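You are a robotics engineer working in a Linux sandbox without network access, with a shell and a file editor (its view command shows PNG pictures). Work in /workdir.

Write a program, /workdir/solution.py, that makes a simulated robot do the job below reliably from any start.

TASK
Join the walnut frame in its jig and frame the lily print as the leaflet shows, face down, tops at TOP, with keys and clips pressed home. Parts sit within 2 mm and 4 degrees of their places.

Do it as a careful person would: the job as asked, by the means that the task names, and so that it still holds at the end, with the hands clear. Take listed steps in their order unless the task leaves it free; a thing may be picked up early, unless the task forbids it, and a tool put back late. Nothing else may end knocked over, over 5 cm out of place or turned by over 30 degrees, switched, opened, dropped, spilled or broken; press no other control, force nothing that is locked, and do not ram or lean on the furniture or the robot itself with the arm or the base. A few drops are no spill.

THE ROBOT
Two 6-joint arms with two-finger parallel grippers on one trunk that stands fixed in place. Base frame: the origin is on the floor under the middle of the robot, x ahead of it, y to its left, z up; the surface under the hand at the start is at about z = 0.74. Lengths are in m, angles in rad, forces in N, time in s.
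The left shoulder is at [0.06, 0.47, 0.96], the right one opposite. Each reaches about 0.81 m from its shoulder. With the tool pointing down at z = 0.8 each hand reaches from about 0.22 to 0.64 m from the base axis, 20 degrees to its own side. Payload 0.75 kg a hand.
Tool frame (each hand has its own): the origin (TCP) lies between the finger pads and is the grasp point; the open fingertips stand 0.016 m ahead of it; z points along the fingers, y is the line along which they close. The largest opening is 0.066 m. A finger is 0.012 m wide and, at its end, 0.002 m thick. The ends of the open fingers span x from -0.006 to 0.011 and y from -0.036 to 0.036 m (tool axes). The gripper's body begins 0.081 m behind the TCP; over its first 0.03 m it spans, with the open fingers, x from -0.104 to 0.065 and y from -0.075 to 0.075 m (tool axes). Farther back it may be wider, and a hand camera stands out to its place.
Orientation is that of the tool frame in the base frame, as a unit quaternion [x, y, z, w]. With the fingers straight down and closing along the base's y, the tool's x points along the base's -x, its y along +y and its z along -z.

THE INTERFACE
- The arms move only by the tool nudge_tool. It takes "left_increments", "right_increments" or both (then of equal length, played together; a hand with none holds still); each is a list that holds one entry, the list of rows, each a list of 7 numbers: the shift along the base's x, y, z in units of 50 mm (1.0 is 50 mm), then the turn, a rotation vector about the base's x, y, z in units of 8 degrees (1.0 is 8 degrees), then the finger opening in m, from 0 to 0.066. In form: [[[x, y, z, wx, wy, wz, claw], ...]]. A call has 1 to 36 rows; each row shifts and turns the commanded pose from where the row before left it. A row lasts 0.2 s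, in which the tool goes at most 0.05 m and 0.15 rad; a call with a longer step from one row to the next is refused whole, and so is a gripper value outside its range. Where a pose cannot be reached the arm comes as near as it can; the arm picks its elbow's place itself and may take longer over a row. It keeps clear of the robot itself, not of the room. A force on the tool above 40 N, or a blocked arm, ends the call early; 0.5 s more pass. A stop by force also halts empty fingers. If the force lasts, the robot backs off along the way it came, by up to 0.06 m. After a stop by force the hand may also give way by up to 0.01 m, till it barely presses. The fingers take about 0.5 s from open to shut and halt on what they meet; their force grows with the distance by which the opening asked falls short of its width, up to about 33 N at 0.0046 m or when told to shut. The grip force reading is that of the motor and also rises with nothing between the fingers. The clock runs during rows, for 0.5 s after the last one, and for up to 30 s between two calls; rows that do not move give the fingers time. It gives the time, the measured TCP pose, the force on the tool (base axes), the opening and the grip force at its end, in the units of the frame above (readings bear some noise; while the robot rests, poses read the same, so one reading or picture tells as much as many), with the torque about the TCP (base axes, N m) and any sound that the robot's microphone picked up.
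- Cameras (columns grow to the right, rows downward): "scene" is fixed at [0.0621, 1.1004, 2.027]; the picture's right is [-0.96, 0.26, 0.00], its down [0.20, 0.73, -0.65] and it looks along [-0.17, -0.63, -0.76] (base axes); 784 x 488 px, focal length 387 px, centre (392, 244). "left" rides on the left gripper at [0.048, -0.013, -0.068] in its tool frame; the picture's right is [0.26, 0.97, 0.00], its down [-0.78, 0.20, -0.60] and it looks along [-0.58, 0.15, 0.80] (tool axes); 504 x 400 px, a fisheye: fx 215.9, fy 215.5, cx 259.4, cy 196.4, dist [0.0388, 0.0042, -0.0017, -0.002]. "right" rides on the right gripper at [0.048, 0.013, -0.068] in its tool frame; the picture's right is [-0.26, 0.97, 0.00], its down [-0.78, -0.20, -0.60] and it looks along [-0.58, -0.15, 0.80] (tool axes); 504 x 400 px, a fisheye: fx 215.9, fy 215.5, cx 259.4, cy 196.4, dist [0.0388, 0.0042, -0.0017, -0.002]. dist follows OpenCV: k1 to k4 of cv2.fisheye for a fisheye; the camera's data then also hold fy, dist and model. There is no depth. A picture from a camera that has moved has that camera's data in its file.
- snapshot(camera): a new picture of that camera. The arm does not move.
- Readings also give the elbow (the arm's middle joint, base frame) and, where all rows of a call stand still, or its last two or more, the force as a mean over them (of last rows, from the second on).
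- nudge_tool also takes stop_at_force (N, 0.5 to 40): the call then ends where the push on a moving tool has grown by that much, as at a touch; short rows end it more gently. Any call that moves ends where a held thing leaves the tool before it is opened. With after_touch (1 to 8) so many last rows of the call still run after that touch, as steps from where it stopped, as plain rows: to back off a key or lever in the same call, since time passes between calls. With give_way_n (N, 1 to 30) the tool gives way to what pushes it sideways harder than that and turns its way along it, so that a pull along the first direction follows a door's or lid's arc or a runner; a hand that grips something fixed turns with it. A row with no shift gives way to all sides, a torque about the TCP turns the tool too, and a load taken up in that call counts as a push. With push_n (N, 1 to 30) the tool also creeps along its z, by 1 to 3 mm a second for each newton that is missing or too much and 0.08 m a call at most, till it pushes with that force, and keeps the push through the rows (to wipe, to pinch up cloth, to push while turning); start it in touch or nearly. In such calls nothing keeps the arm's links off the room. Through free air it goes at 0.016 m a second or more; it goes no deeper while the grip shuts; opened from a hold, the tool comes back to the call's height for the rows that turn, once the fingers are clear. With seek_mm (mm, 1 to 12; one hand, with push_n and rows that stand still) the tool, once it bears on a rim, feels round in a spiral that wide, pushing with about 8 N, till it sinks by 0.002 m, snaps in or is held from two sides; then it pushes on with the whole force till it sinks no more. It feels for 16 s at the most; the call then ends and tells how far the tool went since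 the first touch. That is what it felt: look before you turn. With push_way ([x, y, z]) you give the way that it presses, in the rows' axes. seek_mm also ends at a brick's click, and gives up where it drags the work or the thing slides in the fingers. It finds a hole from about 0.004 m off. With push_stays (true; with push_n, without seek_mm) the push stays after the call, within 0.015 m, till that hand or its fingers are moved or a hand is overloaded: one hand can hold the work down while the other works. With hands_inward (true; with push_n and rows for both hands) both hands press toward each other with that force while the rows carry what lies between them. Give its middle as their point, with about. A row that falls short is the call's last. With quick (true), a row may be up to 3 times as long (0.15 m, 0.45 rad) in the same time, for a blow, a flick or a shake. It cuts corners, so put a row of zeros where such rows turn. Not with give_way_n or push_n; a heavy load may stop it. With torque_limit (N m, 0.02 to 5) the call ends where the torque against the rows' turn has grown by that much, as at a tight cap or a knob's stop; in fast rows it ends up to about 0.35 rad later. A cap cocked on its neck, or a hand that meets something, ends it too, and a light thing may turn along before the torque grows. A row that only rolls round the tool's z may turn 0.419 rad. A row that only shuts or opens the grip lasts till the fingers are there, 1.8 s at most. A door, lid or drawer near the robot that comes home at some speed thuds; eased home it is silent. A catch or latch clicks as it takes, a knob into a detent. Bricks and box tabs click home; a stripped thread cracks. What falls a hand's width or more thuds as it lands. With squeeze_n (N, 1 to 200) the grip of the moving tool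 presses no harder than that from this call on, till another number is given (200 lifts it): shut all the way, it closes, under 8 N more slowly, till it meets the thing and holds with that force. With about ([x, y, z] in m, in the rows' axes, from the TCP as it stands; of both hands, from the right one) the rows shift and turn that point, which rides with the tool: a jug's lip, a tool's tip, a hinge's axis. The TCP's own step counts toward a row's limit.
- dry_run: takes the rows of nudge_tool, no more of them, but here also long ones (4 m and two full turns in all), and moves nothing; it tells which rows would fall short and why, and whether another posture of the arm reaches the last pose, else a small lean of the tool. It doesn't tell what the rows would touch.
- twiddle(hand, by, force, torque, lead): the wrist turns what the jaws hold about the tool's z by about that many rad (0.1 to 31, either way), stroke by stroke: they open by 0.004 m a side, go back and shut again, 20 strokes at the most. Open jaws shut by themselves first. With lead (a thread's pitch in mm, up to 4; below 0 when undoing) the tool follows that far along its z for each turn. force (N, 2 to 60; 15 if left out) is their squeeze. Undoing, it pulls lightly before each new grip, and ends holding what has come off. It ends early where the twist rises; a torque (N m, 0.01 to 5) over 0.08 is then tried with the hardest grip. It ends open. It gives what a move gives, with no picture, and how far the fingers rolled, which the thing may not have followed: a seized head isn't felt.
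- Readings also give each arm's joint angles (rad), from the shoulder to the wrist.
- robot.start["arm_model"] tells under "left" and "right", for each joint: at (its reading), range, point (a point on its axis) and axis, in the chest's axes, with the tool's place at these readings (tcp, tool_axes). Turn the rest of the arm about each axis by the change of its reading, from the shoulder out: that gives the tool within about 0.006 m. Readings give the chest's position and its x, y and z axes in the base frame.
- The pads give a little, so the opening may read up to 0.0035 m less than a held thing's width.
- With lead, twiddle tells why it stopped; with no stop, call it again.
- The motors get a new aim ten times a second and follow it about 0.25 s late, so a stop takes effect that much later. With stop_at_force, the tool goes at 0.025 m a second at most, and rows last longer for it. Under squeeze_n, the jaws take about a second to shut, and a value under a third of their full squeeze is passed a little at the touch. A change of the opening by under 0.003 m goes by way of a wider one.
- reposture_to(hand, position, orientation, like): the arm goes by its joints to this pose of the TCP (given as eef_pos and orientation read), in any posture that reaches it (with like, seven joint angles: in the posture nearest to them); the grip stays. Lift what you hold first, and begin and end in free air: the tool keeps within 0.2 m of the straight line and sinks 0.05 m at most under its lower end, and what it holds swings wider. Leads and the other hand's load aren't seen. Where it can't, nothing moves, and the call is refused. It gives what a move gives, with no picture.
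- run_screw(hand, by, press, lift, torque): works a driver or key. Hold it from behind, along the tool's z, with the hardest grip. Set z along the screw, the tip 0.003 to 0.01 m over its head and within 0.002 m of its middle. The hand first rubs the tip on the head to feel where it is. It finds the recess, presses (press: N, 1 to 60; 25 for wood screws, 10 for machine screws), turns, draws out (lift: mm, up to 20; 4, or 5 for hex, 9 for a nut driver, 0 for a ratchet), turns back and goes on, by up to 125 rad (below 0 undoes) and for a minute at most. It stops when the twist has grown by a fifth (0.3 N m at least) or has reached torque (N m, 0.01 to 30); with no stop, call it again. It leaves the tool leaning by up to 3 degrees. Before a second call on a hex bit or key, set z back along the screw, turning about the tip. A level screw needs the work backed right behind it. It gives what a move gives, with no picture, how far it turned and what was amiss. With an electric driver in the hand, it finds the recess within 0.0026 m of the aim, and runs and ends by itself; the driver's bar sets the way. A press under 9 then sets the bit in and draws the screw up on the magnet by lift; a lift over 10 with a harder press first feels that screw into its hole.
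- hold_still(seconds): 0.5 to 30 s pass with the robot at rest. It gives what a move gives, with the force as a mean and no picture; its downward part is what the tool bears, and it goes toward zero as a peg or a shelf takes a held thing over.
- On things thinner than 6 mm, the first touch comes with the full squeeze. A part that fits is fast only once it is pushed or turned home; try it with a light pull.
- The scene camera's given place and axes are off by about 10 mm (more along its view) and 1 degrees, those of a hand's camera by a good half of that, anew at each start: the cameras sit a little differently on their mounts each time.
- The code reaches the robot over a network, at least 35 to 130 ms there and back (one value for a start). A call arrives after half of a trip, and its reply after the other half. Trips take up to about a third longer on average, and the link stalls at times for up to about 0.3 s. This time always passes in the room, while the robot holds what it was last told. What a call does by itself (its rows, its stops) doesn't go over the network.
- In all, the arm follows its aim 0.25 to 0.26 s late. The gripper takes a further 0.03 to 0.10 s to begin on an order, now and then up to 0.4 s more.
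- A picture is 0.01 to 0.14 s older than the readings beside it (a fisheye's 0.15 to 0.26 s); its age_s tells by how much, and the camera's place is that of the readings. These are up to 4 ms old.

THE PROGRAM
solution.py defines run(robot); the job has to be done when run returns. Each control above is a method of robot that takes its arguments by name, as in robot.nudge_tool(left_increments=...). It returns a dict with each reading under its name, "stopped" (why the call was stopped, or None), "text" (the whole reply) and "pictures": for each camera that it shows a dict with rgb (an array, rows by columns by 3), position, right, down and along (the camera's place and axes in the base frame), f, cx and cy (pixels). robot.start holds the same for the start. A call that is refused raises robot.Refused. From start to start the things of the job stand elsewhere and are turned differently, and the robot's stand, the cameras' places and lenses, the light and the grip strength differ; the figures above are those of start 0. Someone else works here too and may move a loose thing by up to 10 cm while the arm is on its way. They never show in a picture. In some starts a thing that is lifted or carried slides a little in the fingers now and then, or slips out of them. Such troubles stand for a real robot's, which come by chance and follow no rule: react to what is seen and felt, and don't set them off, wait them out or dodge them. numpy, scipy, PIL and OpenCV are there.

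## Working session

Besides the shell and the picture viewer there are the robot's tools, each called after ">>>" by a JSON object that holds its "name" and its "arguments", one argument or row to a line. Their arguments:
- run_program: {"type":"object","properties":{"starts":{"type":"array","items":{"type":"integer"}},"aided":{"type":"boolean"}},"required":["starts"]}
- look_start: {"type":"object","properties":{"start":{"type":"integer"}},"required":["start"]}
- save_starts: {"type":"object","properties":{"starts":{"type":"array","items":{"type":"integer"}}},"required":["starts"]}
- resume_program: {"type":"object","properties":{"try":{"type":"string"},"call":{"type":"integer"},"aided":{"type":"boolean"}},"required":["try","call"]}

Start 0 reads:
time: 0.0
left_eef_pos: [0.3437, 0.0762, 0.9653]
left_orientation: [0.002, 1.0, 0.006, -0.005]
left_contact_force: [-0.1, 0.7, -0.3]
left_ft_torque: [-0.01, 0.04, 0.02]
left_grip_width: 0.066
left_gripper_force: 0.1
left_joint angles: [0.946, 0.476, 0.0, 1.208, 0.002, 1.473, 0.941]
left_elbow: [0.1702, 0.3129, 1.1966]
right_eef_pos: [0.3618, -0.2087, 1.039]
right_orientation: [-0.002, 1.0, -0.005, -0.006]
right_contact_force: [0.7, 0.7, 0.2]
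right_ft_torque: [-0.01, 0.01, 0.01]
right_grip_width: 0.066
right_gripper_force: 0.1
right_joint angles: [0.714, 0.145, 0.0, 1.457, -0.002, 1.553, 0.71]
right_elbow: [0.139, -0.4001, 1.2478]
chest position: [0.0, 0.0002, 0.9601]
chest axes: [[1.0, 0.0, 0.0], [0.0, 1.0, 0.0], [0.0, 0.0, 1.0]]
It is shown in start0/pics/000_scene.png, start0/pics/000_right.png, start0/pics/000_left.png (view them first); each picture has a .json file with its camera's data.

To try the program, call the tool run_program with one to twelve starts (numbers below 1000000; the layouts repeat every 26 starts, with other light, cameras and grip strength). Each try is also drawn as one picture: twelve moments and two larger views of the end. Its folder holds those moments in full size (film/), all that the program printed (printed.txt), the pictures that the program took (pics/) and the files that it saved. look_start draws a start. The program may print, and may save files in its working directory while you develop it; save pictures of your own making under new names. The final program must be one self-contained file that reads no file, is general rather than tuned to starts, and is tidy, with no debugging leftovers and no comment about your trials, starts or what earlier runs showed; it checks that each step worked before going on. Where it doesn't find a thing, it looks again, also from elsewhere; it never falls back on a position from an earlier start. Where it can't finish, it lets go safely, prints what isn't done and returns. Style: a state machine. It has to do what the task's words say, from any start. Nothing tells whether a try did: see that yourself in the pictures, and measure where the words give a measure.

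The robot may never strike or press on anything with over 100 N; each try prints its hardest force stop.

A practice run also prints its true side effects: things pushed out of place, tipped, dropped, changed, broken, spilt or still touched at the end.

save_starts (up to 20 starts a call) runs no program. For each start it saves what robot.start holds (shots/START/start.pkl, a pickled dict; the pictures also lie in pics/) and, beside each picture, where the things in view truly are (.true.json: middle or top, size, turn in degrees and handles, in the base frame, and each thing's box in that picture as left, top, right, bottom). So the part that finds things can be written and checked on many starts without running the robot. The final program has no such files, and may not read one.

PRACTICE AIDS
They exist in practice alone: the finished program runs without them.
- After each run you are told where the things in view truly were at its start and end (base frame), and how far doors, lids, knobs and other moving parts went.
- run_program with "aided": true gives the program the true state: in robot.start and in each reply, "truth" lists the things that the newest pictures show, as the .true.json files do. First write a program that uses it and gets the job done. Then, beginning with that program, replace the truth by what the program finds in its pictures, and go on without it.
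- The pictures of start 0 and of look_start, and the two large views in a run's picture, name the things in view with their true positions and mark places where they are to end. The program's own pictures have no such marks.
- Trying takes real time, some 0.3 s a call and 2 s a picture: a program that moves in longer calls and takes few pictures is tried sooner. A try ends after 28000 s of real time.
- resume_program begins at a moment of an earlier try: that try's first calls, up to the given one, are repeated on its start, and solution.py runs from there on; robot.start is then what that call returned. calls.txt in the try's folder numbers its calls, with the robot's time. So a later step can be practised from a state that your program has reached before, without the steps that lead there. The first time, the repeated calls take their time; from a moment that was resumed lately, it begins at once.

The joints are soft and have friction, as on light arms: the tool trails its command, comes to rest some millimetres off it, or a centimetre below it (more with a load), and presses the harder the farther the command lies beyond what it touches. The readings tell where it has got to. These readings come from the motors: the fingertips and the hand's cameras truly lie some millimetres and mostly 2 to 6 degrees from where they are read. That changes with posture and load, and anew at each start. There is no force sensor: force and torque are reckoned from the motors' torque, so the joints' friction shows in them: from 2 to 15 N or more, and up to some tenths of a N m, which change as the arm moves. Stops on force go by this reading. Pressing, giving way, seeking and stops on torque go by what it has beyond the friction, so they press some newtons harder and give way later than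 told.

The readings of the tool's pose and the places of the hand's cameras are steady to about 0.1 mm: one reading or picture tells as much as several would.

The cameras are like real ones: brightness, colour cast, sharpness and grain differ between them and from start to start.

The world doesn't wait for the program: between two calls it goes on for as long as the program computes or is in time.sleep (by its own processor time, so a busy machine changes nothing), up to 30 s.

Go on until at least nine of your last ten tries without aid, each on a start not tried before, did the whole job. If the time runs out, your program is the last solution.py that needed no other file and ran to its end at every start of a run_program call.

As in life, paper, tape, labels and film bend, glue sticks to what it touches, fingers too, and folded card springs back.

```bash
cd /workdir && ls -laR . | head -50 && cat start0/pics/*.json; nproc; free -g; python3 -c "import sys; print(sys.version)"; pip list 2>/dev/null
```

```text
.:
total 16
drwxr-xr-x  4 agent agent 4096 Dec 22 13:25 .
drwxr-xr-x 22 root  root  4096 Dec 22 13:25 ..
drwxr-xr-x  2 agent agent 4096 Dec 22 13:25 pics
drwxr-xr-x  3 agent agent 4096 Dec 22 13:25 start0

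./pics:
total 8
drwxr-xr-x 2 agent agent 4096 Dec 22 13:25 .
drwxr-xr-x 4 agent agent 4096 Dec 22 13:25 ..

./start0:
total 12
drwxr-xr-x 3 agent agent 4096 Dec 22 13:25 .
drwxr-xr-x 4 agent agent 4096 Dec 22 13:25 ..
drwxr-xr-x 2 agent agent 4096 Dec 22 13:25 pics

./start0/pics:
total 1068
drwxr-xr-x 2 agent agent   4096 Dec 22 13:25 .
drwxr-xr-x 3 agent agent   4096 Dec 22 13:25 ..
-rw-r--r-- 1 agent agent    274 Jan  1  1970 000_left.json
-rw-r--r-- 1 agent agent 259714 Jan  1  1970 000_left.png
-rw-r--r-- 1 agent agent    276 Jan  1  1970 000_right.json
-rw-r--r-- 1 agent agent 259638 Jan  1  1970 000_right.png
-rw-r--r-- 1 agent agent    195 Jan  1  1970 000_scene.json
-rw-r--r-- 1 agent agent 546829 Jan  1  1970 000_scene.png
{"position": [0.2962, 0.0618, 1.0342], "right": [-0.2514, 0.9677, 0.0157], "down": [0.7833, 0.1939, 0.5906], "along": [0.5686, 0.1607, -0.8068], "f": 215.9, "cx": 259.4, "cy": 196.4, "fy": 215.5, "dist": [0.0388, 0.0042, -0.0017, -0.002], "model": "fisheye", "age_s": 0.216}{"position": [0.3164, -0.1957, 1.1062], "right": [0.2532, 0.9674, -0.0135], "down": [0.7829, -0.1967, 0.5902], "along": [0.5683, -0.1599, -0.8071], "f": 215.9, "cx": 259.4, "cy": 196.4, "fy": 215.5, "dist": [0.0388, 0.0042, -0.0017, -0.002], "model": "fisheye", "age_s": 0.17}{"position": [0.0621, 1.1004, 2.027], "right": [-0.9645, 0.264, 0.0], "down": [0.2002, 0.7312, -0.6521], "along": [-0.1722, -0.629, -0.7581], "f": 386.8, "cx": 392.0, "cy": 244.0, "age_s": 0.096}2
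               total        used        free      shared  buff/cache   available
Mem:               3           0           3           0           0           3
Swap:              0           0           0
3.13.15 (main, Aug  5 2026, 12:25:43) [GCC 15.3.0]
```

View /workdir/start0/pics/000_scene.png

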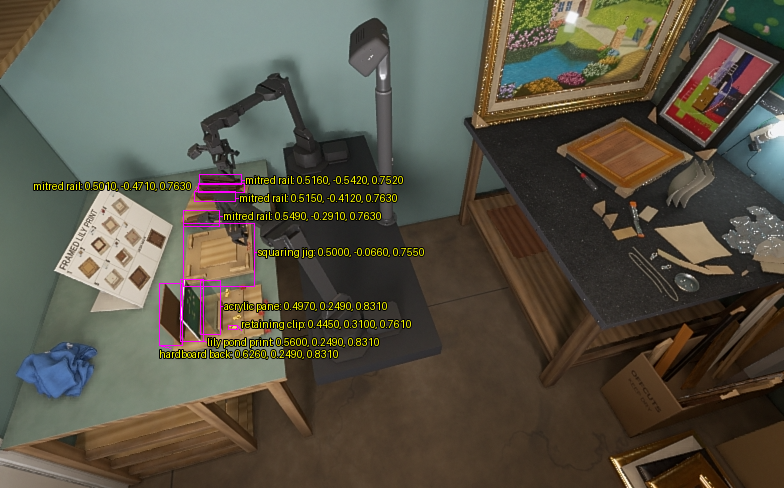

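View /workdir/start0/pics/000_right.png

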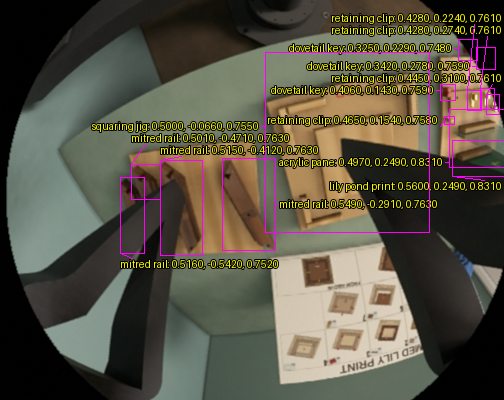

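View /workdir/start0/pics/000_left.png

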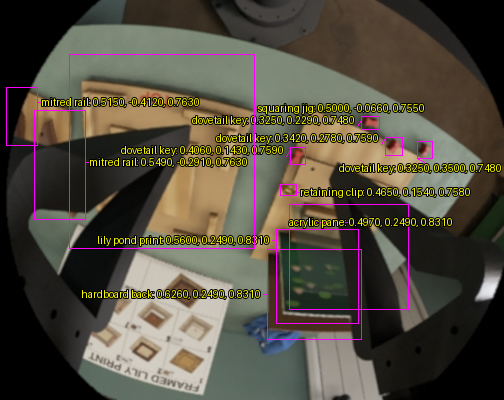

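>>> {"name": "save_starts", "arguments": {
  "starts": [0,1,2,3,4,5,6,7,8,9,10,11,12]
}}

```text
shots/0: start.pkl, pics/000_scene.true.json, pics/000_right.true.json, pics/000_left.true.json
shots/1: start.pkl, pics/000_scene.true.json, pics/000_right.true.json, pics/000_left.true.json
shots/2: start.pkl, pics/000_scene.true.json, pics/000_right.true.json, pics/000_left.true.json
shots/3: start.pkl, pics/000_scene.true.json, pics/000_right.true.json, pics/000_left.true.json
shots/4: start.pkl, pics/000_scene.true.json, pics/000_right.true.json, pics/000_left.true.json
shots/5: start.pkl, pics/000_scene.true.json, pics/000_right.true.json, pics/000_left.true.json
shots/6: start.pkl, pics/000_scene.true.json, pics/000_right.true.json, pics/000_left.true.json
shots/7: start.pkl, pics/000_scene.true.json, pics/000_right.true.json, pics/000_left.true.json
shots/8: start.pkl, pics/000_scene.true.json, pics/000_right.true.json, pics/000_left.true.json
shots/9: start.pkl, pics/000_scene.true.json, pics/000_right.true.json, pics/000_left.true.json
shots/10: start.pkl, pics/000_scene.true.json, pics/000_right.true.json, pics/000_left.true.json
shots/11: start.pkl, pics/000_scene.true.json, pics/000_right.true.json, pics/000_left.true.json
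shots/12: start.pkl, pics/000_scene.true.json, pics/000_right.true.json, pics/000_left.true.json
```

```bash
cd /workdir; python3 -c "
import numpy, scipy, PIL, cv2
print(numpy.__version__, scipy.__version__, PIL.__version__, cv2.__version__)
"; python3 -c "import matplotlib; print(matplotlib.__version__)"; python3 -c "import torch"; python3 -c "import sklearn"; which gcc g++ cc; df -h /workdir
```

```text
2.3.5 1.16.1 12.3.0 4.12.0
Filesystem      Size  Used Avail Use% Mounted on
/dev/vda        252G  1.4G   80G   2% /Traceback (most recent call last):
  File "<string>", line 1, in <module>
    import matplotlib; print(matplotlib.__version__)
    ^^^^^^^^^^^^^^^^^
ModuleNotFoundError: No module named 'matplotlib'
Traceback (most recent call last):
  File "<string>", line 1, in <module>
    import torch
ModuleNotFoundError: No module named 'torch'
Traceback (most recent call last):
  File "<string>", line 1, in <module>
    import sklearn
ModuleNotFoundError: No module named 'sklearn'
which: no gcc in (/usr/local/sbin:/usr/local/bin:/usr/sbin:/usr/bin:/sbin:/bin)
which: no g++ in (/usr/local/sbin:/usr/local/bin:/usr/sbin:/usr/bin:/sbin:/bin)
which: no cc in (/usr/local/sbin:/usr/local/bin:/usr/sbin:/usr/bin:/sbin:/bin)
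```

```bash
cd /workdir && ls -R shots/0; for f in shots/0/pics/*.true.json; do echo $f; cat $f; echo; done; python3 -c "
import pickle
d=pickle.load(open('shots/0/start.pkl','rb'))
for k,v in d.items():
    if k=='pictures':
        for c,p in v.items(): print(c,{kk:(vv if kk!='rgb' else vv.shape) for kk,vv in p.items()})
    else: print(k,':',v)
"
```

```text
shots/0:
pics
start.pkl

shots/0/pics:
000_left.json
000_left.png
000_left.true.json
000_right.json
000_right.png
000_right.true.json
000_scene.json
000_scene.png
000_scene.true.json
shots/0/pics/000_left.true.json
{"time_s": 0.0, "things": [{"name": "mitred rail", "centre": [0.516, -0.542, 0.752], "size": [0.215, 0.034, 0.024], "yaw": -23.0, "tilt": 0, "foot_top_z": [0.74, 0.764]}, {"name": "mitred rail", "centre": [0.549, -0.291, 0.763], "size": [0.215, 0.034, 0.024], "yaw": -174.0, "tilt": 0, "foot_top_z": [0.751, 0.775], "box": [34, 110, 85, 219]}, {"name": "mitred rail", "centre": [0.515, -0.412, 0.763], "size": [0.215, 0.034, 0.024], "yaw": -13.0, "tilt": 0, "foot_top_z": [0.751, 0.775], "box": [6, 87, 37, 145]}, {"name": "mitred rail", "centre": [0.501, -0.471, 0.763], "size": [0.215, 0.034, 0.024], "yaw": -13.0, "tilt": 0, "foot_top_z": [0.751, 0.775]}, {"name": "acrylic pane", "centre": [0.497, 0.249, 0.831], "size": [0.159, 0.159, 0.002], "yaw": -90.0, "tilt": 91, "foot_top_z": [0.751, 0.91], "box": [290, 204, 408, 310]}, {"name": "lily pond print", "centre": [0.56, 0.249, 0.831], "size": [0.159, 0.159, 0.003], "yaw": -90.0, "tilt": 90, "foot_top_z": [0.751, 0.91], "box": [276, 229, 358, 323]}, {"name": "hardboard back", "centre": [0.626, 0.249, 0.831], "size": [0.159, 0.159, 0.007], "yaw": -90.0, "tilt": 90, "foot_top_z": [0.751, 0.91], "box": [267, 249, 361, 339]}, {"name": "dovetail key", "centre":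 [0.325, 0.35, 0.748], "size": [0.021, 0.021, 0.016], "yaw": 138.0, "tilt": 0, "foot_top_z": [0.74, 0.756], "box": [417, 141, 432, 158]}, {"name": "retaining clip", "centre": [0.445, 0.31, 0.761], "size": [0.012, 0.031, 0.018], "yaw": 69.0, "tilt": 0, "foot_top_z": [0.752, 0.771]}, {"name": "dovetail key", "centre": [0.342, 0.278, 0.759], "size": [0.021, 0.021, 0.016], "yaw": -57.0, "tilt": 0, "foot_top_z": [0.751, 0.767], "box": [385, 137, 402, 155]}, {"name": "retaining clip", "centre": [0.428, 0.274, 0.761], "size": [0.012, 0.031, 0.018], "yaw": -90.0, "tilt": 0, "foot_top_z": [0.752, 0.77]}, {"name": "dovetail key", "centre": [0.325, 0.229, 0.748], "size": [0.021, 0.021, 0.016], "yaw": -126.0, "tilt": 0, "foot_top_z": [0.74, 0.756], "box": [361, 116, 379, 129]}, {"name": "retaining clip", "centre": [0.428, 0.224, 0.761], "size": [0.012, 0.031, 0.018], "yaw": -90.0, "tilt": 0, "foot_top_z": [0.752, 0.77]}, {"name": "dovetail key", "centre": [0.406, 0.143, 0.759], "size": [0.021, 0.021, 0.016], "yaw": 131.0, "tilt": 0, "foot_top_z": [0.751, 0.767], "box": [290, 147, 305, 164]}, {"name": "retaining clip", "centre": [0.465, 0.154, 0.758], "size": [0.012, 0.031, 0.018], "yaw": -23.0, "tilt": 17, "foot_top_z": [0.744, 0.771], "box": [280, 184, 296, 195]}, {"name": "squaring jig", "centre": [0.5, -0.066, 0.755], "size": [0.27, 0.27, 0.03], "yaw": -90.0, "tilt": 0, "foot_top_z": [0.74, 0.77], "box": [69, 54, 254, 248]}]}
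shots/0/pics/000_right.true.json
{"time_s": 0.0, "things": [{"name": "mitred rail", "centre": [0.516, -0.542, 0.752], "size": [0.215, 0.034, 0.024], "yaw": -23.0, "tilt": 0, "foot_top_z": [0.74, 0.764], "box": [120, 177, 144, 253]}, {"name": "mitred rail", "centre": [0.549, -0.291, 0.763], "size": [0.215, 0.034, 0.024], "yaw": -174.0, "tilt": 0, "foot_top_z": [0.751, 0.775], "box": [222, 158, 275, 250]}, {"name": "mitred rail", "centre": [0.515, -0.412, 0.763], "size": [0.215, 0.034, 0.024], "yaw": -13.0, "tilt": 0, "foot_top_z": [0.751, 0.775], "box": [160, 160, 202, 255]}, {"name": "mitred rail", "centre": [0.501, -0.471, 0.763], "size": [0.215, 0.034, 0.024], "yaw": -13.0, "tilt": 0, "foot_top_z": [0.751, 0.775], "box": [131, 164, 160, 199]}, {"name": "acrylic pane", "centre": [0.497, 0.249, 0.831], "size": [0.159, 0.159, 0.002], "yaw": -90.0, "tilt": 91, "foot_top_z": [0.751, 0.91], "box": [449, 109, 515, 167]}, {"name": "lily pond print", "centre": [0.56, 0.249, 0.831], "size": [0.159, 0.159, 0.003], "yaw": -90.0, "tilt": 90, "foot_top_z": [0.751, 0.91], "box": [452, 140, 516, 176]}, {"name": "hardboard back", "centre": [0.626, 0.249, 0.831], "size": [0.159, 0.159, 0.007], "yaw": -90.0, "tilt": 90, "foot_top_z": [0.751, 0.91]}, {"name": "dovetail key", "centre": [0.325, 0.35, 0.748], "size": [0.021, 0.021, 0.016], "yaw": 138.0, "tilt": 0, "foot_top_z": [0.74, 0.756]}, {"name": "retaining clip", "centre": [0.445, 0.31, 0.761], "size": [0.012, 0.031, 0.018], "yaw": 69.0, "tilt": 0, "foot_top_z": [0.752, 0.771], "box": [486, 94, 499, 114]}, {"name": "dovetail key", "centre": [0.342, 0.278, 0.759], "size": [0.021, 0.021, 0.016], "yaw": -57.0, "tilt": 0, "foot_top_z": [0.751, 0.767], "box": [476, 47, 495, 69]}, {"name": "retaining clip", "centre": [0.428, 0.274, 0.761],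 "size": [0.012, 0.031, 0.018], "yaw": -90.0, "tilt": 0, "foot_top_z": [0.752, 0.77], "box": [480, 88, 494, 109]}, {"name": "dovetail key", "centre": [0.325, 0.229, 0.748], "size": [0.021, 0.021, 0.016], "yaw": -126.0, "tilt": 0, "foot_top_z": [0.74, 0.756], "box": [458, 39, 477, 60]}, {"name": "retaining clip", "centre": [0.428, 0.224, 0.761], "size": [0.012, 0.031, 0.018], "yaw": -90.0, "tilt": 0, "foot_top_z": [0.752, 0.77], "box": [467, 90, 481, 110]}, {"name": "dovetail key", "centre": [0.406, 0.143, 0.759], "size": [0.021, 0.021, 0.016], "yaw": 131.0, "tilt": 0, "foot_top_z": [0.751, 0.767], "box": [440, 84, 455, 100]}, {"name": "retaining clip", "centre": [0.465, 0.154, 0.758], "size": [0.012, 0.031, 0.018], "yaw": -23.0, "tilt": 17, "foot_top_z": [0.744, 0.771], "box": [444, 116, 454, 124]}, {"name": "squaring jig", "centre": [0.5, -0.066, 0.755], "size": [0.27, 0.27, 0.03], "yaw": -90.0, "tilt": 0, "foot_top_z": [0.74, 0.77], "box": [265, 52, 429, 232]}]}
shots/0/pics/000_scene.true.json
{"time_s": 0.0, "things": [{"name": "mitred rail", "centre": [0.516, -0.542, 0.752], "size": [0.215, 0.034, 0.024], "yaw": -23.0, "tilt": 0, "foot_top_z": [0.74, 0.764], "box": [199, 174, 241, 184]}, {"name": "mitred rail", "centre": [0.549, -0.291, 0.763], "size": [0.215, 0.034, 0.024], "yaw": -174.0, "tilt": 0, "foot_top_z": [0.751, 0.775], "box": [183, 210, 219, 226]}, {"name": "mitred rail", "centre": [0.515, -0.412, 0.763], "size": [0.215, 0.034, 0.024], "yaw": -13.0, "tilt": 0, "foot_top_z": [0.751, 0.775], "box": [194, 191, 235, 201]}, {"name": "mitred rail", "centre": [0.501, -0.471, 0.763], "size": [0.215, 0.034, 0.024], "yaw": -13.0, "tilt": 0, "foot_top_z": [0.751, 0.775], "box": [198, 183, 244, 192]}, {"name": "acrylic pane", "centre": [0.497, 0.249, 0.831], "size":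 [0.159, 0.159, 0.002], "yaw": -90.0, "tilt": 91, "foot_top_z": [0.751, 0.91], "box": [200, 278, 220, 336]}, {"name": "lily pond print", "centre": [0.56, 0.249, 0.831], "size": [0.159, 0.159, 0.003], "yaw": -90.0, "tilt": 90, "foot_top_z": [0.751, 0.91], "box": [180, 279, 203, 341]}, {"name": "hardboard back", "centre": [0.626, 0.249, 0.831], "size": [0.159, 0.159, 0.007], "yaw": -90.0, "tilt": 90, "foot_top_z": [0.751, 0.91], "box": [159, 283, 182, 345]}, {"name": "dovetail key", "centre": [0.325, 0.35, 0.748], "size": [0.021, 0.021, 0.016], "yaw": 138.0, "tilt": 0, "foot_top_z": [0.74, 0.756]}, {"name": "retaining clip", "centre": [0.445, 0.31, 0.761], "size": [0.012, 0.031, 0.018], "yaw": 69.0, "tilt": 0, "foot_top_z": [0.752, 0.771], "box": [228, 325, 237, 329]}, {"name": "dovetail key", "centre": [0.342, 0.278, 0.759], "size": [0.021, 0.021, 0.016], "yaw": -57.0, "tilt": 0, "foot_top_z": [0.751, 0.767]}, {"name": "retaining clip", "centre": [0.428, 0.274, 0.761], "size": [0.012, 0.031, 0.018], "yaw": -90.0, "tilt": 0, "foot_top_z": [0.752, 0.77]}, {"name": "dovetail key", "centre": [0.325, 0.229, 0.748], "size": [0.021, 0.021, 0.016], "yaw": -126.0, "tilt": 0, "foot_top_z": [0.74, 0.756]}, {"name": "retaining clip", "centre": [0.428, 0.224, 0.761], "size": [0.012, 0.031, 0.018], "yaw": -90.0, "tilt": 0, "foot_top_z": [0.752, 0.77]}, {"name": "dovetail key", "centre": [0.406, 0.143, 0.759], "size": [0.021, 0.021, 0.016], "yaw": 131.0, "tilt": 0, "foot_top_z": [0.751, 0.767]}, {"name": "retaining clip", "centre": [0.465, 0.154, 0.758], "size": [0.012, 0.031, 0.018], "yaw": -23.0, "tilt": 17, "foot_top_z": [0.744, 0.771]}, {"name": "squaring jig", "centre": [0.5, -0.066, 0.755], "size": [0.27, 0.27, 0.03], "yaw": -90.0, "tilt": 0, "foot_top_z": [0.74, 0.77], "box": [183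, 223, 254, 286]}]}
stopped : None
text : time: 0.0
left_eef_pos: [0.3437, 0.0762, 0.9653]
left_orientation: [0.002, 1.0, 0.006, -0.005]
left_contact_force: [-0.1, 0.7, -0.3]
left_ft_torque: [-0.01, 0.04, 0.02]
left_grip_width: 0.066
left_gripper_force: 0.1
left_joint angles: [0.946, 0.476, 0.0, 1.208, 0.002, 1.473, 0.941]
left_elbow: [0.1702, 0.3129, 1.1966]
right_eef_pos: [0.3618, -0.2087, 1.039]
right_orientation: [-0.002, 1.0, -0.005, -0.006]
right_contact_force: [0.7, 0.7, 0.2]
right_ft_torque: [-0.01, 0.01, 0.01]
right_grip_width: 0.066
right_gripper_force: 0.1
right_joint angles: [0.714, 0.145, 0.0, 1.457, -0.002, 1.553, 0.71]
right_elbow: [0.139, -0.4001, 1.2478]
chest position: [0.0, 0.0002, 0.9601]
chest axes: [[1.0, 0.0, 0.0], [0.0, 1.0, 0.0], [0.0, 0.0, 1.0]]
time : 0.0
left_eef_pos : [0.3437, 0.0762, 0.9653]
left_orientation : [0.002, 1.0, 0.006, -0.005]
left_contact_force : [-0.1, 0.7, -0.3]
left_ft_torque : [-0.01, 0.04, 0.02]
left_grip_width : 0.066
left_gripper_force : 0.1
left_joint angles : [0.946, 0.476, 0.0, 1.208, 0.002, 1.473, 0.941]
left_elbow : [0.1702, 0.3129, 1.1966]
right_eef_pos : [0.3618, -0.2087, 1.039]
right_orientation : [-0.002, 1.0, -0.005, -0.006]
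right_contact_force : [0.7, 0.7, 0.2]
right_ft_torque : [-0.01, 0.01, 0.01]
right_grip_width : 0.066
right_gripper_force : 0.1
right_joint angles : [0.714, 0.145, 0.0, 1.457, -0.002, 1.553, 0.71]
right_elbow : [0.139, -0.4001, 1.2478]
chest position : [0.0, 0.0002, 0.9601]
chest axes : [[1.0, 0.0, 0.0], [0.0, 1.0, 0.0], [0.0, 0.0, 1.0]]
scene {'position': array([0.0621, 1.1004, 2.027 ]), 'right': array([-0.9645,  0.264 ,  0.    ]), 'down': array([ 0.2002,  0.7312, -0.6521]), 'along': array([-0.1722, -0.629 , -0.7581]), 'f': 386.8, 'cx': 392.0, 'cy': 244.0, 'age_s': 0.096, 'rgb': (488, 784, 3)}
right {'position': array([ 0.3164, -0.1957,  1.1062]), 'right': array([ 0.2532,  0.9674, -0.0135]), 'down': array([ 0.7829, -0.1967,  0.5902]), 'along': array([ 0.5683, -0.1599, -0.8071]), 'f': 215.9, 'cx': 259.4, 'cy': 196.4, 'fy': 215.5, 'dist': array([ 0.0388,  0.0042, -0.0017, -0.002 ]), 'model': 'fisheye', 'age_s': 0.17, 'rgb': (400, 504, 3)}
left {'position': array([0.2962, 0.0618, 1.0342]), 'right': array([-0.2514,  0.9677,  0.0157]), 'down': array([0.7833, 0.1939, 0.5906]), 'along': array([ 0.5686,  0.1607, -0.8068]), 'f': 215.9, 'cx': 259.4, 'cy': 196.4, 'fy': 215.5, 'dist': array([ 0.0388,  0.0042, -0.0017, -0.002 ]), 'model': 'fisheye', 'age_s': 0.216, 'rgb': (400, 504, 3)}
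arm_model : {'left': {'at': [0.94632, 0.47665, 0.0, 1.20794, 0.00122, 1.47393, 0.94161], 'range': [[-3.05433, 3.05433], [-1.81514, 1.22173], [0.0, 0.0], [0.03491, 3.10669], [-3.05433, 3.05433], [-1.8326, 2.19911], [-3.05433, 3.05433]], 'point': [[0.06, 0.47, -0.0481], [0.06, 0.47, 0.0], [0.06, 0.47, 0.0], [0.1714, 0.3154, 0.2392], [0.2876, 0.1542, 0.2165], [0.3457, 0.0736, 0.2052], [0.3446, 0.075, 0.1004]], 'axis': [[0.0, 0.0, -1.0], [0.8112, 0.5847, 0.0], [0.0, 0.0, 0.0], [0.8112, 0.5847, 0.0], [-0.5809, 0.806, 0.1136], [0.8112, 0.5848, -0.0012], [0.0109, -0.013, 0.9999]], 'slides': [False, False, False, False, False, False, False], 'tcp': [0.3436, 0.0762, 0.0054], 'tool_axes': [[-0.9999, 0.0037, 0.0102], [0.0039, 0.9999, 0.013], [-0.0101, 0.013, -0.9999]]}, 'right': {'at': [0.71436, 0.14486, 0.0, 1.45822, -0.00122, 1.55404, 0.70983], 'range': [[-3.05433, 3.05433], [-1.81514, 1.22173], [0.0, 0.0], [0.03491, 3.10669], [-3.05433, 3.05433], [-1.8326, 2.19911], [-3.05433, 3.05433]], 'point': [[0.06, -0.47, -0.048], [0.06, -0.47, 0.0], [0.06, -0.47, 0.0], [0.1372, -0.403, 0.2883], [0.2883, -0.272, 0.2818], [0.3638, -0.2066, 0.2786], [0.3626, -0.2077, 0.1739]], 'axis': [[0.0, 0.0, 1.0], [-0.6552, 0.7555, 0.0], [0.0, 0.0, 0.0], [-0.6552, 0.7555, 0.0], [0.7551, 0.6548, -0.0322], [-0.6552, 0.7554, -0.0012], [-0.0109, -0.0111, -0.9999]], 'slides': [False, False, False, False, False, False, False], 'tcp': [0.3617, -0.2088, 0.0789], 'tool_axes': [[-0.9999, -0.0037, 0.0102], [-0.0038, 0.9999, -0.0111], [-0.0101, -0.0111, -0.9999]]}}
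```

>>> {"name": "save_starts", "arguments": {
  "starts": [13,14,15,16,17,18,19,20,21,22,23,24,25]
}}

```text
shots/13: start.pkl, pics/000_scene.true.json, pics/000_right.true.json, pics/000_left.true.json
shots/14: start.pkl, pics/000_scene.true.json, pics/000_right.true.json, pics/000_left.true.json
shots/15: start.pkl, pics/000_scene.true.json, pics/000_right.true.json, pics/000_left.true.json
shots/16: start.pkl, pics/000_scene.true.json, pics/000_right.true.json, pics/000_left.true.json
shots/17: start.pkl, pics/000_scene.true.json, pics/000_right.true.json, pics/000_left.true.json
shots/18: start.pkl, pics/000_scene.true.json, pics/000_right.true.json, pics/000_left.true.json
shots/19: start.pkl, pics/000_scene.true.json, pics/000_right.true.json, pics/000_left.true.json
shots/20: start.pkl, pics/000_scene.true.json, pics/000_right.true.json, pics/000_left.true.json
shots/21: start.pkl, pics/000_scene.true.json, pics/000_right.true.json, pics/000_left.true.json
shots/22: start.pkl, pics/000_scene.true.json, pics/000_right.true.json, pics/000_left.true.json
shots/23: start.pkl, pics/000_scene.true.json, pics/000_right.true.json, pics/000_left.true.json
shots/24: start.pkl, pics/000_scene.true.json, pics/000_right.true.json, pics/000_left.true.json
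shots/25: start.pkl, pics/000_scene.true.json, pics/000_right.true.json, pics/000_left.true.json
```

```bash
cd /workdir && mkdir -p v && cat > lay.py <<'E'
import json,pickle,cv2,numpy as np
tiles=[];T2=[]
for s in range(26):
    t=json.load(open(f'shots/{s}/pics/000_scene.true.json'))['things']
    d=pickle.load(open(f'shots/{s}/start.pkl','rb'))
    print('---',s,d['left_eef_pos'],d['right_eef_pos'],d['chest position'],d['arm_model']['left']['point'][1],d['pictures']['scene']['position'])
    for n in ['squaring jig','mitred rail','acrylic pane','lily pond print','hardboard back','dovetail key','retaining clip']:
        print('  ',n[:8],[(x['centre'],x['yaw'],x['tilt']) for x in t if x['name']==n], set(tuple(x['size']) for x in t if x['name']==n))
    print('  other',set(x['name'] for x in t)-set(['squaring jig','mitred rail','acrylic pane','lily pond print','hardboard back','dovetail key','retaining clip']))
    im=np.full((300,500,3),255,np.uint8)
    P=lambda x,y:(int(250-y*350),int(300-(x)*350))
    for x in t:
        c=np.array(x['centre'][:2]);a=np.radians(x['yaw']);sx,sy,sz=x['size']
        if x['tilt']>60 and sx>0.1: sy=sz
        R=np.array([[np.cos(a),-np.sin(a)],[np.sin(a),np.cos(a)]])
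        pts=[P(*(c+R@np.array([i*sx/2,j*sy/2]))) for i,j in[(1,1),(1,-1),(-1,-1),(-1,1)]]
        col={'mi':(0,60,120),'ac':(255,200,0),'li':(0,160,0),'ha':(0,0,0),'do':(0,0,255),'re':(0,200,220),'sq':(120,120,120)}.get(x['name'][:2],(255,0,255))
        cv2.polylines(im,[np.array(pts)],True,col,1)
        if sx>.1: cv2.line(im,P(*c),P(*(c+R@np.array([0,0.03]))),col,1)
    cv2.circle(im,P(.06,.47),5,(0,0,0));cv2.circle(im,P(.06,-.47),5,(0,0,0))
    cv2.putText(im,str(s),(5,20),0,0.6,(0,0,0));cv2.rectangle(im,(0,0),(499,299),(0,0,0))
    tiles.append(im)
tiles+= [tiles[0]*0]*2
cv2.imwrite('v/lay.png',np.vstack([np.hstack(tiles[i:i+4]) for i in range(0,28,4)]))
E
python3 lay.py > v/lay.txt; head -c 6000 v/lay.txt; grep -e '---' -e squar v/lay.txt | cut -c1-170
```

```text
--- 0 [0.3437, 0.0762, 0.9653] [0.3618, -0.2087, 1.039] [0.0, 0.0002, 0.9601] [0.06, 0.47, 0.0] [0.0621 1.1004 2.027 ]
   squaring [([0.5, -0.066, 0.755], -90.0, 0)] {(0.27, 0.27, 0.03)}
   mitred r [([0.516, -0.542, 0.752], -23.0, 0), ([0.549, -0.291, 0.763], -174.0, 0), ([0.515, -0.412, 0.763], -13.0, 0), ([0.501, -0.471, 0.763], -13.0, 0)] {(0.215, 0.034, 0.024)}
   acrylic  [([0.497, 0.249, 0.831], -90.0, 91)] {(0.159, 0.159, 0.002)}
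   lily pon [([0.56, 0.249, 0.831], -90.0, 90)] {(0.159, 0.159, 0.003)}
   hardboar [([0.626, 0.249, 0.831], -90.0, 90)] {(0.159, 0.159, 0.007)}
   dovetail [([0.325, 0.35, 0.748], 138.0, 0), ([0.342, 0.278, 0.759], -57.0, 0), ([0.325, 0.229, 0.748], -126.0, 0), ([0.406, 0.143, 0.759], 131.0, 0)] {(0.021, 0.021, 0.016)}
   retainin [([0.445, 0.31, 0.761], 69.0, 0), ([0.428, 0.274, 0.761], -90.0, 0), ([0.428, 0.224, 0.761], -90.0, 0), ([0.465, 0.154, 0.758], -23.0, 17)] {(0.012, 0.031, 0.018)}
  other set()
--- 1 [0.2766, 0.0829, 1.0664] [0.3313, -0.1214, 1.0316] [0.0, -0.0001, 0.9599] [0.06, 0.47, 0.0] [-0.6636  1.126   2.1338]
   squaring [([0.55, -0.066, 0.755], -90.0, 0)] {(0.27, 0.27, 0.03)}
   mitred r [([0.456, -0.275, 0.763], -171.0, 0), ([0.539, -0.334, 0.763], 10.0, 0), ([0.481, -0.489, 0.763], 104.0, 0), ([0.632, -0.502, 0.759], -11.0, 8)] {(0.215, 0.034, 0.024)}
   acrylic  [([0.547, 0.249, 0.831], -90.0, 91)] {(0.159, 0.159, 0.002)}
   lily pon [([0.61, 0.249, 0.831], -90.0, 90)] {(0.159, 0.159, 0.003)}
   hardboar [([0.676, 0.249, 0.831], -90.0, 90)] {(0.159, 0.159, 0.007)}
   dovetail [([0.425, 0.369, 0.748], 121.0, 0), ([0.355, 0.304, 0.748], -57.0, 0), ([0.425, 0.256, 0.759], -131.0, 0), ([0.454, 0.126, 0.748], -27.0, 0)] {(0.021, 0.021, 0.016)}
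   retainin [([0.488, 0.37, 0.749], 119.0, 125), ([0.478, 0.274, 0.761], -90.0, 0), ([0.478, 0.224, 0.761], -90.0, 0), ([0.5, 0.113, 0.747], -161.0, 17)] {(0.012, 0.031, 0.018)}
  other set()
--- 2 [0.3741, 0.1851, 1.0083] [0.3658, -0.2005, 1.016] [0.0002, -0.0001, 0.9602] [0.06, 0.47, 0.0] [0.0307 0.9125 2.2072]
   squaring [] set()
   mitred r [([0.526, -0.293, 0.763], 162.0, 0), ([0.536, -0.372, 0.763], -3.0, 0), ([0.533, -0.432, 0.763], -3.0, 0), ([0.553, -0.543, 0.758], -172.0, 13)] {(0.215, 0.034, 0.024)}
   acrylic  [([0.554, 0.256, 0.831], -92.0, 91)] {(0.159, 0.159, 0.002)}
   lily pon [([0.617, 0.254, 0.831], -92.0, 90)] {(0.159, 0.159, 0.003)}
   hardboar [([0.684, 0.252, 0.831], -92.0, 90)] {(0.159, 0.159, 0.007)}
   dovetail [([0.344, 0.373, 0.748], 148.0, 0), ([0.375, 0.285, 0.746], -83.0, 90), ([0.375, 0.224, 0.746], 81.0, 90), ([0.428, 0.15, 0.759], 99.0, 0)] {(0.021, 0.021, 0.016)}
   retainin [([0.504, 0.38, 0.747], -141.0, 17), ([0.487, 0.283, 0.761], -92.0, 0), ([0.485, 0.233, 0.761], -92.0, 0), ([0.514, 0.194, 0.761], 42.0, 4)] {(0.012, 0.031, 0.018)}
  other {'sheet board'}
--- 3 [0.3362, 0.1077, 1.0314] [0.3263, -0.1346, 1.0511] [0.0001, 0.0, 0.9601] [0.06, 0.47, 0.0] [0.0452 1.655  1.9431]
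   squaring [([0.45, -0.066, 0.755], -90.0, 0)] {(0.27, 0.27, 0.03)}
   mitred r [([0.413, -0.275, 0.763], -2.0, 0), ([0.411, -0.334, 0.763], -2.0, 0), ([0.408, -0.394, 0.763], -2.0, 0), ([0.452, -0.484, 0.763], 167.0, 0)] {(0.215, 0.034, 0.024)}
   acrylic  [([0.459, 0.254, 0.831], -89.0, 91)] {(0.159, 0.159, 0.002)}
   lily pon [([0.523, 0.255, 0.831], -89.0, 90)] {(0.159, 0.159, 0.003)}
   hardboar [([0.589, 0.256, 0.831], -89.0, 90)] {(0.159, 0.159, 0.007)}
   dovetail [([0.332, 0.327, 0.759], -44.0, 0), ([0.265, 0.267, 0.748], 143.0, 0), ([0.333, 0.227, 0.759], -44.0, 0), ([0.286, 0.108, 0.748], -139.0, 0)] {(0.021, 0.021, 0.016)}
   retainin [([0.419, 0.383, 0.745], 67.0, 100), ([0.391, 0.278, 0.761], -89.0, 0), ([0.345, 0.19, 0.758], 69.0, 17), ([0.347, 0.11, 0.747], -126.0, 17)] {(0.012, 0.031, 0.018)}
  other set()
--- 4 [0.3093, 0.1715, 1.0808] [0.33, -0.1242, 1.0453] [0.0001, 0.0, 0.9597] [0.06, 0.47, 0.0] [-0.8683  1.5101  2.3005]
   squaring [([0.5, -0.016, 0.755], -90.0, 0)] {(0.27, 0.27, 0.03)}
   mitred r [([0.495, -0.241, 0.763], 0.0, 0), ([0.501, -0.309, 0.763], -178.0, 0), ([0.553, -0.499, 0.752], 13.0, 0), ([0.57, -0.394, 0.763], 162.0, 0)] {(0.215, 0.034, 0.024)}
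   acrylic  [([0.497, 0.299, 0.831], -90.0, 91)] {(0.159, 0.159, 0.002)}
   lily pon [([0.56, 0.299, 0.831], -90.0, 90)] {(0.159, 0.159, 0.003)}
   hardboar [([0.626, 0.299, 0.831], -90.0, 90)] {(0.159, 0.159, 0.007)}
   dovetail [([0.362, 0.42, 0.748], 24.0, 0), ([0.314, 0.345, 0.748], -143.0, 0), ([0.315, 0.247, 0.748], 153.0, 0), ([0.358, 0.193, 0.759], -115.0, 0)] {(0.021, 0.021, 0.016)}
   retainin [([0.37, 0.38, 0.758], 57.0, 17), ([0.428, 0.324, 0.761], -90.0, 0), ([0.428, 0.274, 0.761], -90.0, 0), ([0.481, 0.158, 0.745], 137.0, 100)] {(0.012, 0.031, 0.018)}
  other set()
--- 5 [0.3864, 0.1553, 0.9653] [0.3072, -0.1747, 1.0766] [0.0001, -0.0, 0.96] [0.06, 0.47, 0.0] [-0.1897  1.0536  2.1873]
   squaring [] set()
   mitred r [([0.603, -0.262, 0.763], 6.0, 0), ([0.609, -0.321, 0.763], 6.0, 0), ([0.616, -0.381, 0.763], 6.0, 0), ([0.532, -0.561, 0.752], -158.0, 0)] {(0.215, 0.034, 0.024)}
   acrylic  [([0.547, 0.249, 0.831], -90.0, 91)] {(0.159, 0.159, 0.002)}
   lily pon [([0.61, 0.249, 0.831], -90.0, 90)] {(0.159, 0.159, 0.003)}
   hardboar [([0.676, 0.249, 0.831], -90.0, 90)] {(0.159, 0.159, 0.007)}
   dovetail [([0.427, 0.396, 0.748], 18.0, 0), ([0.346, 0.3, 0.748], 134.0, 0), ([0.344, 0.224, 0.748], 169.0, 0), ([0.366, 0.186, 0.748], 111.0, 0)] {(0.021, 0.021, 0.016)}
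   retainin [([0.518, 0.332, 0.756], 2.0, 100), ([0.479, 0.274, 0.761], -90.0, 0), ([0.479, 0.224, 0.761], -90.0, 0), ([0.509, 0.163, 0.758], 179.0, 17)] {(0.012, 0.031, 0.018)}
  other {'sheet board'}
--- 6 [0.372, 0.1889, 1.0026] [0.3357, -0.1073, 1.0503] [0.0001, -0.0001, 0.96] [0.06, 0.47, 0.0] [-0.3855  1.1026  2.1743]
   squaring [] set()
   mitred r [([0.623, -0.215, 0.763], 2.0, 0), ([0.626, -0.275, 0.763], 2.0, 0), ([0.628, -0.335, 0.763], 2.0, 0), ([0.555, -0.51, 0.752], -16.0, 0)] {(0.215, 0.034, 0.024)}
   acrylic  [([0.545, --- 0 [0.3437, 0.0762, 0.9653] [0.3618, -0.2087, 1.039] [0.0, 0.0002, 0.9601] [0.06, 0.47, 0.0] [0.0621 1.1004 2.027 ]
   squaring [([0.5, -0.066, 0.755], -90.0, 0)] {(0.27, 0.27, 0.03)}
--- 1 [0.2766, 0.0829, 1.0664] [0.3313, -0.1214, 1.0316] [0.0, -0.0001, 0.9599] [0.06, 0.47, 0.0] [-0.6636  1.126   2.1338]
   squaring [([0.55, -0.066, 0.755], -90.0, 0)] {(0.27, 0.27, 0.03)}
--- 2 [0.3741, 0.1851, 1.0083] [0.3658, -0.2005, 1.016] [0.0002, -0.0001, 0.9602] [0.06, 0.47, 0.0] [0.0307 0.9125 2.2072]
   squaring [] set()
--- 3 [0.3362, 0.1077, 1.0314] [0.3263, -0.1346, 1.0511] [0.0001, 0.0, 0.9601] [0.06, 0.47, 0.0] [0.0452 1.655  1.9431]
   squaring [([0.45, -0.066, 0.755], -90.0, 0)] {(0.27, 0.27, 0.03)}
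--- 4 [0.3093, 0.1715, 1.0808] [0.33, -0.1242, 1.0453] [0.0001, 0.0, 0.9597] [0.06, 0.47, 0.0] [-0.8683  1.5101  2.3005]
   squaring [([0.5, -0.016, 0.755], -90.0, 0)] {(0.27, 0.27, 0.03)}
--- 5 [0.3864, 0.1553, 0.9653] [0.3072, -0.1747, 1.0766] [0.0001, -0.0, 0.96] [0.06, 0.47, 0.0] [-0.1897  1.0536  2.1873]
   squaring [] set()
--- 6 [0.372, 0.1889, 1.0026] [0.3357, -0.1073, 1.0503] [0.0001, -0.0001, 0.96] [0.06, 0.47, 0.0] [-0.3855  1.1026  2.1743]
   squaring [] set()
--- 7 [0.3741, 0.1842, 1.0169] [0.3708, -0.191, 0.994] [0.0002, -0.0001, 0.9601] [0.06, 0.47, 0.0] [-0.2936  1.155   2.0835]
   squaring [] set()
--- 8 [0.3352, 0.7079, 1.075] [0.3713, -0.1902, 0.9956] [-0.0, -0.0001, 0.96] [0.06, 0.47, 0.0] [-0.7585  1.3704  2.0605]
   squaring [([0.55, -0.066, 0.755], -90.0, 0)] {(0.27, 0.27, 0.03)}
--- 9 [0.3208, 0.1484, 1.022] [0.3743, -0.1833, 1.001] [-0.0002, 0.0002, 0.9599] [0.06, 0.47, 0.0] [-1.5326  0.5527  2.1785]
   squaring [([0.5, -0.066, 0.755], -90.0, 0)] {(0.27, 0.27, 0.03)}
--- 10 [0.263, 0.12, 1.0687] [0.3165, -0.1563, 1.0315] [0.0001, 0.0001, 0.9599] [0.06, 0.47, 0.0] [0.1006 1.2236 1.8096]
   squaring [([0.5, -0.066, 0.755], -90.0, 0)] {(0.27, 0.27, 0.03)}
--- 11 [0.3355, 0.1082, 0.9997] [0.3644, -0.2021, 1.021] [-0.0, -0.0001, 0.9601] [0.06, 0.47, 0.0] [-0.425   1.2354  1.9914]
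   squaring [([0.5, -0.066, 0.755], -90.0, 0)] {(0.27, 0.27, 0.03)}
--- 12 [0.3451, 0.0715, 1.0084] [0.3104, -0.1683, 1.052] [0.0, -0.0001, 0.96] [0.06, 0.47, 0.0] [-0.0558  0.8287  2.3111]
   squaring [] set()
--- 13 [0.3348, 0.1099, 1.05] [0.2637, -0.1172, 1.0694] [0.0, -0.0, 0.96] [0.06, 0.47, 0.0] [-0.7242  1.7298  1.9212]
   squaring [] set()
--- 14 [0.3259, 0.136, 0.9897] [0.3335, -0.1144, 1.0196] [0.0001, -0.0001, 0.9601] [0.06, 0.47, 0.0] [-0.0359  0.8162  2.3209]
   squaring [] set()
--- 15 [0.3373, 0.1012, 1.0144] [0.3096, -0.1699, 1.0734] [0.0001, 0.0, 0.96] [0.06, 0.47, 0.0] [-0.1121  0.8551  2.32  ]
   squaring [] set()
--- 16 [0.323, 0.1415, 1.0514] [0.2619, -0.1218, 1.0682] [-0.0001, -0.0001, 0.96] [0.06, 0.47, 0.0] [0.1238 1.3632 1.7625]
   squaring [] set()
--- 17 [0.3295, 0.126, 1.0503] [0.3797, -0.2594, 1.0172] [-0.0001, -0.0001, 0.9602] [0.06, 0.47, 0.0] [-1.0331  1.4259  2.2145]
   squaring [([0.55, -0.066, 0.755], -90.0, 0)] {(0.27, 0.27, 0.03)}
--- 18 [0.3408, 0.091, 1.0185] [0.3182, -0.1526, 1.036] [0.0001, 0.0001, 0.96] [0.06, 0.47, 0.0] [0.2179 1.0075 2.036 ]
   squaring [([0.5, -0.066, 0.755], -90.0, 0)] {(0.27, 0.27, 0.03)}
--- 19 [0.3323, 0.1169, 1.0414] [0.3027, -0.181, 1.0779] [-0.0, -0.0001, 0.96] [0.06, 0.47, 0.0] [-0.9086  1.3582  2.28  ]
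   squaring [] set()
--- 20 [0.3301, 0.1236, 0.994] [0.3295, -0.1247, 0.9953] [0.0001, -0.0002, 0.96] [0.06, 0.47, 0.0] [-0.4554  1.9162  1.5599]
   squaring [([0.45, -0.066, 0.755], -90.0, 0)] {(0.27, 0.27, 0.03)}
--- 21 [0.3699, 0.1934, 1.0169] [0.3249, -0.1368, 1.0334] [-0.0001, 0.0, 0.96] [0.06, 0.47, 0.0] [-0.57    1.0458  2.272 ]
   squaring [] set()
--- 22 [0.3285, 0.1291, 1.0187] [0.2713, -0.0991, 1.0604] [-0.0001, -0.0, 0.9602] [0.06, 0.47, 0.0] [0.0751 0.9193 2.3169]
   squaring [([0.55, -0.016, 0.755], -90.0, 0)] {(0.27, 0.27, 0.03)}
--- 23 [0.273, 0.0935, 1.0787] [0.3859, -0.1577, 0.9662] [-0.0001, 0.0002, 0.9599] [0.06, 0.47, 0.0] [0.1156 1.5418 2.1356]
   squaring [([0.55, -0.066, 0.755], -90.0, 0)] {(0.27, 0.27, 0.03)}
--- 24 [0.311, 0.1686, 1.0886] [0.3392, -0.0937, 0.9949] [-0.0, -0.0001, 0.96] [0.06, 0.47, 0.0] [-0.4604  1.203   2.0828]
   squaring [([0.55, -0.016, 0.755], -90.0, 0)] {(0.27, 0.27, 0.03)}
--- 25 [0.2735, 0.092, 1.0712] [0.3763, -0.1786, 0.9948] [-0.0001, -0.0001, 0.9599] [0.06, 0.47, 0.0] [-0.4897  1.2082  2.1568]
   squaring [([0.5, -0.016, 0.755], -90.0, 0)] {(0.27, 0.27, 0.03)}
```

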